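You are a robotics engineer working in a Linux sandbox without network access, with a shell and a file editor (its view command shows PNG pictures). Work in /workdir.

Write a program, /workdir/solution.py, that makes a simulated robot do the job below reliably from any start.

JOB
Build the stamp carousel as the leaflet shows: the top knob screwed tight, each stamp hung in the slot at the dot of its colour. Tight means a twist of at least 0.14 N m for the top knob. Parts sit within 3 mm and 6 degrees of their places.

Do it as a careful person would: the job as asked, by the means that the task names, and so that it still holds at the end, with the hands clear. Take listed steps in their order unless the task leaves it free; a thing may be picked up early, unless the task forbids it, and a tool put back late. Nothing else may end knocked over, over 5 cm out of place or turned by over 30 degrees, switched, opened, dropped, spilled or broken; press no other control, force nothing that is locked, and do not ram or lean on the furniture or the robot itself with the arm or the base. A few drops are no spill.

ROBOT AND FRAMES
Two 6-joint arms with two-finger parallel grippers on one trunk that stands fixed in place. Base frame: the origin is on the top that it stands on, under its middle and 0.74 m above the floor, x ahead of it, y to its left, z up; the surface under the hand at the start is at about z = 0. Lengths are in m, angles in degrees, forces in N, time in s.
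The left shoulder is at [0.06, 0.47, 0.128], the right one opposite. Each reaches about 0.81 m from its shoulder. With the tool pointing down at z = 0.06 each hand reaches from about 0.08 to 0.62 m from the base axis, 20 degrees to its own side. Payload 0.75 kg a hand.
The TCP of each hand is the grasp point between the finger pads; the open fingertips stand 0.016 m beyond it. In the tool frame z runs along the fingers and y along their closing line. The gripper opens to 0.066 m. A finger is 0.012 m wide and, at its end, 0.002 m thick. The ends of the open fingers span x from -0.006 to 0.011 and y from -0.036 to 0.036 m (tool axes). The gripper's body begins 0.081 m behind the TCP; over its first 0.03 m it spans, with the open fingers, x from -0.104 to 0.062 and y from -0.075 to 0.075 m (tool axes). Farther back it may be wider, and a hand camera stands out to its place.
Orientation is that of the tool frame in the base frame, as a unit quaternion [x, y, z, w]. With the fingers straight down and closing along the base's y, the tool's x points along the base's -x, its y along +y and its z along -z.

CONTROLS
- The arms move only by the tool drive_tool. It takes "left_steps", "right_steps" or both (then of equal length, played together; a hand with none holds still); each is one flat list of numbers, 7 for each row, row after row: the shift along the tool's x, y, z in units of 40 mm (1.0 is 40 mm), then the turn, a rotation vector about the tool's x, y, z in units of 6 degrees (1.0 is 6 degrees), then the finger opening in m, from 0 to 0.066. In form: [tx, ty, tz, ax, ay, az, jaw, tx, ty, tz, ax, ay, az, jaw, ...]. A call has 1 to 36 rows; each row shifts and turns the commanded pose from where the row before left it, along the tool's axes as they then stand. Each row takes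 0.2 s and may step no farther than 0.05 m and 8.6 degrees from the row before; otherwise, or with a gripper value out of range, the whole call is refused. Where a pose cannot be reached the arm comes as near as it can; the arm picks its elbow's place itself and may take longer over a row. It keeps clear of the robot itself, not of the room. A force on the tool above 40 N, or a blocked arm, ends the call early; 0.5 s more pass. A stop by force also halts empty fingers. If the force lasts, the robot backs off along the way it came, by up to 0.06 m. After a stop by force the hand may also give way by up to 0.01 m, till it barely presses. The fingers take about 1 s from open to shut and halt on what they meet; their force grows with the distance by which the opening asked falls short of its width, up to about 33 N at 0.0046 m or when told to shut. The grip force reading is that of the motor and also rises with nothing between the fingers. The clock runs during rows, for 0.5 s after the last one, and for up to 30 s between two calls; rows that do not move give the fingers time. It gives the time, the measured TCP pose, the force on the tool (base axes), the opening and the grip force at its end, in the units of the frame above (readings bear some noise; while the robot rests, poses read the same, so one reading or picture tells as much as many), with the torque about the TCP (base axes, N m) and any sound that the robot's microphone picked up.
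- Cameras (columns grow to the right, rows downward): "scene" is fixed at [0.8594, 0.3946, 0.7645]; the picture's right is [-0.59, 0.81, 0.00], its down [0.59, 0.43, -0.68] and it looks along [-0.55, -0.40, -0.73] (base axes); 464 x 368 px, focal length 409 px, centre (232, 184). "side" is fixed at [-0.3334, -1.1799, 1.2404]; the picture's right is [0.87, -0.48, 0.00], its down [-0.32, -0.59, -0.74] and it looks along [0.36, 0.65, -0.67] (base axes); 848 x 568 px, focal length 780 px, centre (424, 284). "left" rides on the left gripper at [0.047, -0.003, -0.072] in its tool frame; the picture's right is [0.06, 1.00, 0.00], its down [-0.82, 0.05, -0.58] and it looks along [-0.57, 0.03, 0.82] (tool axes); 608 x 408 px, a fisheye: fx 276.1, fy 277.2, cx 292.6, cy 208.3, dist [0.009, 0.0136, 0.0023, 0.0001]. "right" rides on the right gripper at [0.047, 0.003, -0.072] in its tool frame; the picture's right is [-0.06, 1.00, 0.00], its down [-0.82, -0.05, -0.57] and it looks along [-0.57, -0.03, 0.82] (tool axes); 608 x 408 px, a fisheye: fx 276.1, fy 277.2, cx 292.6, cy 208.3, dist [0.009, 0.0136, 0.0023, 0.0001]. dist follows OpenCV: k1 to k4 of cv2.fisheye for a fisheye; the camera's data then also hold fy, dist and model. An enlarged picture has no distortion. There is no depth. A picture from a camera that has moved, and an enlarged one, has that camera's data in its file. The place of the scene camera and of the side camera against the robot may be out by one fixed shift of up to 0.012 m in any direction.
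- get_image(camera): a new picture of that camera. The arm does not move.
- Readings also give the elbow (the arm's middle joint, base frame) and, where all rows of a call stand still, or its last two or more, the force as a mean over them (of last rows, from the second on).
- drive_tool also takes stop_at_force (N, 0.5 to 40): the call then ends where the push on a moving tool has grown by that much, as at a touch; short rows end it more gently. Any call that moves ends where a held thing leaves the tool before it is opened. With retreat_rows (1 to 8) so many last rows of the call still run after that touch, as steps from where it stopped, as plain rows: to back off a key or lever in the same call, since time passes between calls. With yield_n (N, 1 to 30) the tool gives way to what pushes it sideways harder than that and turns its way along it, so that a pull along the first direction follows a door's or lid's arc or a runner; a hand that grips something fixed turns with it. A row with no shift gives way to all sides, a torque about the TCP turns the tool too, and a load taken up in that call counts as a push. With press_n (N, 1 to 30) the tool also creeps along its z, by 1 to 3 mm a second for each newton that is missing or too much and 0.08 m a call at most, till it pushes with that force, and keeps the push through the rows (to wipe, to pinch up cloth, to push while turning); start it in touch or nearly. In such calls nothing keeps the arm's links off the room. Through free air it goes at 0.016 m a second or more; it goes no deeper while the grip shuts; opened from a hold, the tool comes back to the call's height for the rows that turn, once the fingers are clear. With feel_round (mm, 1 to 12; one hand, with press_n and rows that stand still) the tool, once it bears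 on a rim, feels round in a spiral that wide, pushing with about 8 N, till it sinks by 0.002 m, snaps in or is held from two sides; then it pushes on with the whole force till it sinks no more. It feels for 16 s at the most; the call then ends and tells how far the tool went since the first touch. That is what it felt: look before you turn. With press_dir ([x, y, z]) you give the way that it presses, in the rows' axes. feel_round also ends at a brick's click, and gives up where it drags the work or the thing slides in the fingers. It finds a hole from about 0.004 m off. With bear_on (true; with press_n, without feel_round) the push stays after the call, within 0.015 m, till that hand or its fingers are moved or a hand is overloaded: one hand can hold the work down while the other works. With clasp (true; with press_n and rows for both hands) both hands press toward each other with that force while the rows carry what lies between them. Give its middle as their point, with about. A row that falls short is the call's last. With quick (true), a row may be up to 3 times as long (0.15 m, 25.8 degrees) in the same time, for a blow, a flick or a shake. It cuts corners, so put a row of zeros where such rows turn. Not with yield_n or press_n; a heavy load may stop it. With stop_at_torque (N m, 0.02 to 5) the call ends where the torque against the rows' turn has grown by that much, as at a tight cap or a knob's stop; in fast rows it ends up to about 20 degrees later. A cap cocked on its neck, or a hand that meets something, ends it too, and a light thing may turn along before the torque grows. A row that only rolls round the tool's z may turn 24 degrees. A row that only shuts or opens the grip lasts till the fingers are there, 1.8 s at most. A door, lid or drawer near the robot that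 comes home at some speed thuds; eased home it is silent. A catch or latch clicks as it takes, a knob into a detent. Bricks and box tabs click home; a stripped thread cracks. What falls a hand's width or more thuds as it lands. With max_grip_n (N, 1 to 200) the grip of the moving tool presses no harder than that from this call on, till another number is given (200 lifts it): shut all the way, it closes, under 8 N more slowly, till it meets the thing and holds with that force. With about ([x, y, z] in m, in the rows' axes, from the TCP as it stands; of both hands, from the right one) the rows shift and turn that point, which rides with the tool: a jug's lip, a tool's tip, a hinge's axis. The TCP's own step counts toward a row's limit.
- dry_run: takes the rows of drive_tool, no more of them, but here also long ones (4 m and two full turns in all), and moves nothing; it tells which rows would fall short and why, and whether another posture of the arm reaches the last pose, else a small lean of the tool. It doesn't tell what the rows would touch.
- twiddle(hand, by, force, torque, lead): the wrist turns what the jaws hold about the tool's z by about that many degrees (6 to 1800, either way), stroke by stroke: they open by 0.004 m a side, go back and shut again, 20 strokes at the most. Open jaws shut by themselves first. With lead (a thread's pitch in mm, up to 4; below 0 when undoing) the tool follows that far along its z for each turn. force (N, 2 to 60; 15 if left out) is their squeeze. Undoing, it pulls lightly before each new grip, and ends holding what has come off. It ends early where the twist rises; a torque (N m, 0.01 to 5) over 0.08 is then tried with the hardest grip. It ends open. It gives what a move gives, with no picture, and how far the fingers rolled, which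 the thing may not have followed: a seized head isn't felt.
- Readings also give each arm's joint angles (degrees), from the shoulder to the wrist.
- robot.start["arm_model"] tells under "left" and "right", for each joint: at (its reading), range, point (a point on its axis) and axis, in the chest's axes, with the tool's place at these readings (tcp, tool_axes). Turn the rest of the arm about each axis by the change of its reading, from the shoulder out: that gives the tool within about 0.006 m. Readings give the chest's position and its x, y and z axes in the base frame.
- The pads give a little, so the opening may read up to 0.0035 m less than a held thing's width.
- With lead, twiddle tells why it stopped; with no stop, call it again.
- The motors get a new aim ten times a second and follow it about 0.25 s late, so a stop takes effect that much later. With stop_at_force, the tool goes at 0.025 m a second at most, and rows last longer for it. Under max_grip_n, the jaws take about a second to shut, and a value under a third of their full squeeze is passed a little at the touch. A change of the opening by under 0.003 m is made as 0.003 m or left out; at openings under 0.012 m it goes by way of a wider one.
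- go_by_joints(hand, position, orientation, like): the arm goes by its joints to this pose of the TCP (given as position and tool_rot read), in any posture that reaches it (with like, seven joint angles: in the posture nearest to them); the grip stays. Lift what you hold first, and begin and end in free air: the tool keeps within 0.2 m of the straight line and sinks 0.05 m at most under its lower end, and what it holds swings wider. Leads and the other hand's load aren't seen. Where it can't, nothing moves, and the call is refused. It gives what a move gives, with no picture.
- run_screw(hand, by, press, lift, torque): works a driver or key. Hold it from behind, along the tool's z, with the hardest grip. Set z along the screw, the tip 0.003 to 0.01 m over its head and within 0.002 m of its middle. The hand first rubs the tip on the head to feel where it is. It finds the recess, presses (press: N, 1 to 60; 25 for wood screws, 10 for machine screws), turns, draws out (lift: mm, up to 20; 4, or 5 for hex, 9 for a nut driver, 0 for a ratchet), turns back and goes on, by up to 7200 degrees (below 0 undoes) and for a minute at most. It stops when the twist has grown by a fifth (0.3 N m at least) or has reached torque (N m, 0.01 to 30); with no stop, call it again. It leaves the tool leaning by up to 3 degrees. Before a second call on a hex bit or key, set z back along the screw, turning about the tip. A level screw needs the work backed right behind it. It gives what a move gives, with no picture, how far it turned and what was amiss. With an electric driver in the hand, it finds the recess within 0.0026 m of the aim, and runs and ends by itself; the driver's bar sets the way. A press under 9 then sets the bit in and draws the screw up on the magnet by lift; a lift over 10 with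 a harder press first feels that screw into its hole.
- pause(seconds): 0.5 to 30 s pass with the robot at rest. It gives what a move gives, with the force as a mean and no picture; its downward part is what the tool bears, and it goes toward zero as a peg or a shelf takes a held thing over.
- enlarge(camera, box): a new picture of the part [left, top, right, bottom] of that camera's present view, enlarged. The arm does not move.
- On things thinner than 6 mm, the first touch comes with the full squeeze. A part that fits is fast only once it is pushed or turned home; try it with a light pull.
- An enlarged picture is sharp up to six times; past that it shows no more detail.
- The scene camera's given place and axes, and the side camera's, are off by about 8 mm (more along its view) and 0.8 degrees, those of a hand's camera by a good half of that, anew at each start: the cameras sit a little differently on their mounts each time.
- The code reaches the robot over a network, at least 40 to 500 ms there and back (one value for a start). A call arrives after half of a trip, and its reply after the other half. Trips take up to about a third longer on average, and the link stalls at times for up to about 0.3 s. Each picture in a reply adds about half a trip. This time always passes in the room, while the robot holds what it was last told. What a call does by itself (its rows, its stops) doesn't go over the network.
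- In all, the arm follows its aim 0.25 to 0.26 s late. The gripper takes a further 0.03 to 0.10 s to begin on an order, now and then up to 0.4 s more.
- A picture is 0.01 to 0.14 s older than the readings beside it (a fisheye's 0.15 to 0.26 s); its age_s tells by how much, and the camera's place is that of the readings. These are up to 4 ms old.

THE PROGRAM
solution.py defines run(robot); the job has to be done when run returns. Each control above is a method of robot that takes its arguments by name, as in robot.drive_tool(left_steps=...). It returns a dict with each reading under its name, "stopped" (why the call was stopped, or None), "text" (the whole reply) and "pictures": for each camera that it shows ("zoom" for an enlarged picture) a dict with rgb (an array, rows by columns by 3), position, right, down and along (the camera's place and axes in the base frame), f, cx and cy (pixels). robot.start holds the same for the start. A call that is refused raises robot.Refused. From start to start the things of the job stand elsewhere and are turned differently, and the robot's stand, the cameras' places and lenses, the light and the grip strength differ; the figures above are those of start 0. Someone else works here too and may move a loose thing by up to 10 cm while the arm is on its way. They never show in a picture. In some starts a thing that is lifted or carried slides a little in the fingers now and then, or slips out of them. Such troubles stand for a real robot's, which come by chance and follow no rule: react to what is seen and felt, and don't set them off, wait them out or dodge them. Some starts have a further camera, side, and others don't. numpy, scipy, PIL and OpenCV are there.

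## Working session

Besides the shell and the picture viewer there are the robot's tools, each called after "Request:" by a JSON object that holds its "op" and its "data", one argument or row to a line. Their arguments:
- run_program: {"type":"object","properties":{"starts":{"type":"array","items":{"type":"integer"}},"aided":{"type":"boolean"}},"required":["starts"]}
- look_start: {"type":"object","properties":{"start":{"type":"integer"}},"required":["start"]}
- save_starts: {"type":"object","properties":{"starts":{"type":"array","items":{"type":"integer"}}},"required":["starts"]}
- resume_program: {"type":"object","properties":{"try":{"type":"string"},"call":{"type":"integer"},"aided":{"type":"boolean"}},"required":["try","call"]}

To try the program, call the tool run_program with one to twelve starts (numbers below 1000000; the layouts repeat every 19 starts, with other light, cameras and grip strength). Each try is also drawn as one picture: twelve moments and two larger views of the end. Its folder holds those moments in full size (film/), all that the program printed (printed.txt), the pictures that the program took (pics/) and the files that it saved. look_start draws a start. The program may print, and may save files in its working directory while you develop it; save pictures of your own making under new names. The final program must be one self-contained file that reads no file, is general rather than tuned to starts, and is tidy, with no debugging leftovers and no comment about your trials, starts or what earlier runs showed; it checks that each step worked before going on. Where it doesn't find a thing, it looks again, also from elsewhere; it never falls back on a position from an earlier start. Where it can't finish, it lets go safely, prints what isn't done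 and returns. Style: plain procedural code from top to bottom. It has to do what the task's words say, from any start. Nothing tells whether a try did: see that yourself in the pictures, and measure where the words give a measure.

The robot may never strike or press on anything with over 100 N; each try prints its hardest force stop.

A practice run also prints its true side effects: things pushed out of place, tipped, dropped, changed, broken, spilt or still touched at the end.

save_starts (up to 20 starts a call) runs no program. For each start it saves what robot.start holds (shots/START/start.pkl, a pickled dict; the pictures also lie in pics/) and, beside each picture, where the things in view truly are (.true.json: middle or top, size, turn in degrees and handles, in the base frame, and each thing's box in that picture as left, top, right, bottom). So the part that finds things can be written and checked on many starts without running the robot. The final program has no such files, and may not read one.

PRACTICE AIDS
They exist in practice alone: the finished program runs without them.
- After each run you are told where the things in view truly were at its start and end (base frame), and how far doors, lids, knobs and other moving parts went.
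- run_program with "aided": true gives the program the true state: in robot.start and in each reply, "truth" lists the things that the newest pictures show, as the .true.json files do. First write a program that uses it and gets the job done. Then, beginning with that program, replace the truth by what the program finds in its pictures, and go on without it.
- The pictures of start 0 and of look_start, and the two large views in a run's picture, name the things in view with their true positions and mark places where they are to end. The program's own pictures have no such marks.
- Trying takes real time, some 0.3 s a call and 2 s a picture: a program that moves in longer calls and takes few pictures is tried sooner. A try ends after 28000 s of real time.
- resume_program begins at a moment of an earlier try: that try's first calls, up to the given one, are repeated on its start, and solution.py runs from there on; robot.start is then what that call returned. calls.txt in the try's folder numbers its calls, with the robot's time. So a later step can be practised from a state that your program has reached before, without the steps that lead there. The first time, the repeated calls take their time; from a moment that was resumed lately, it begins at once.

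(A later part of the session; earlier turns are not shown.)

View /tmp/a.png

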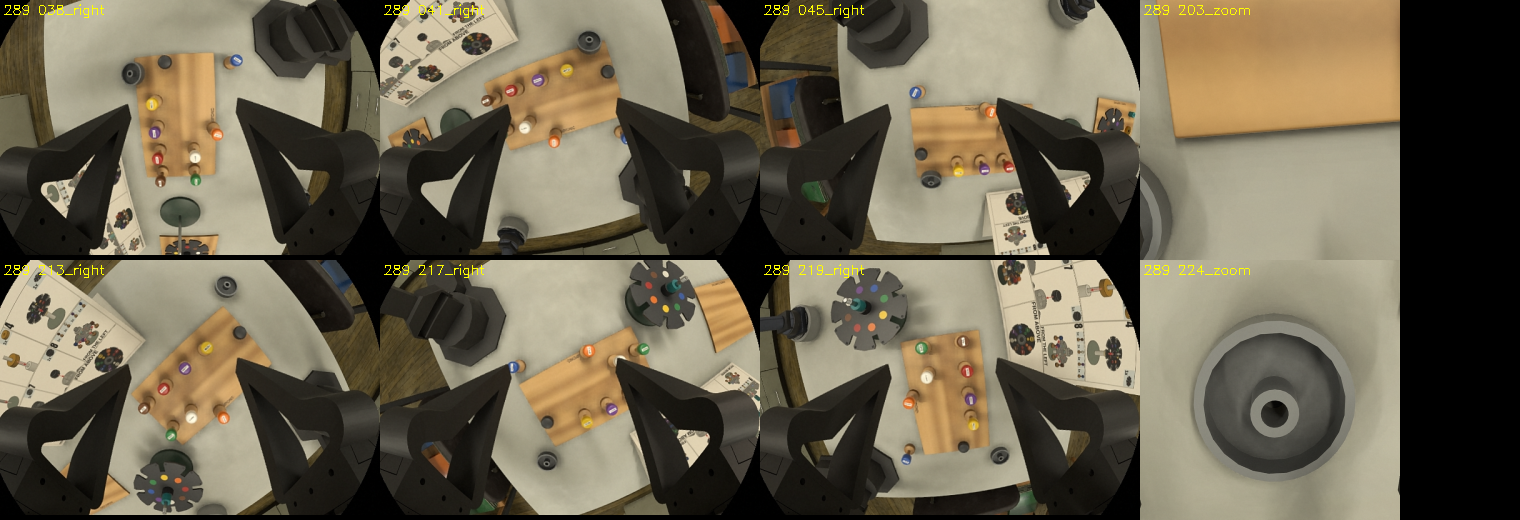

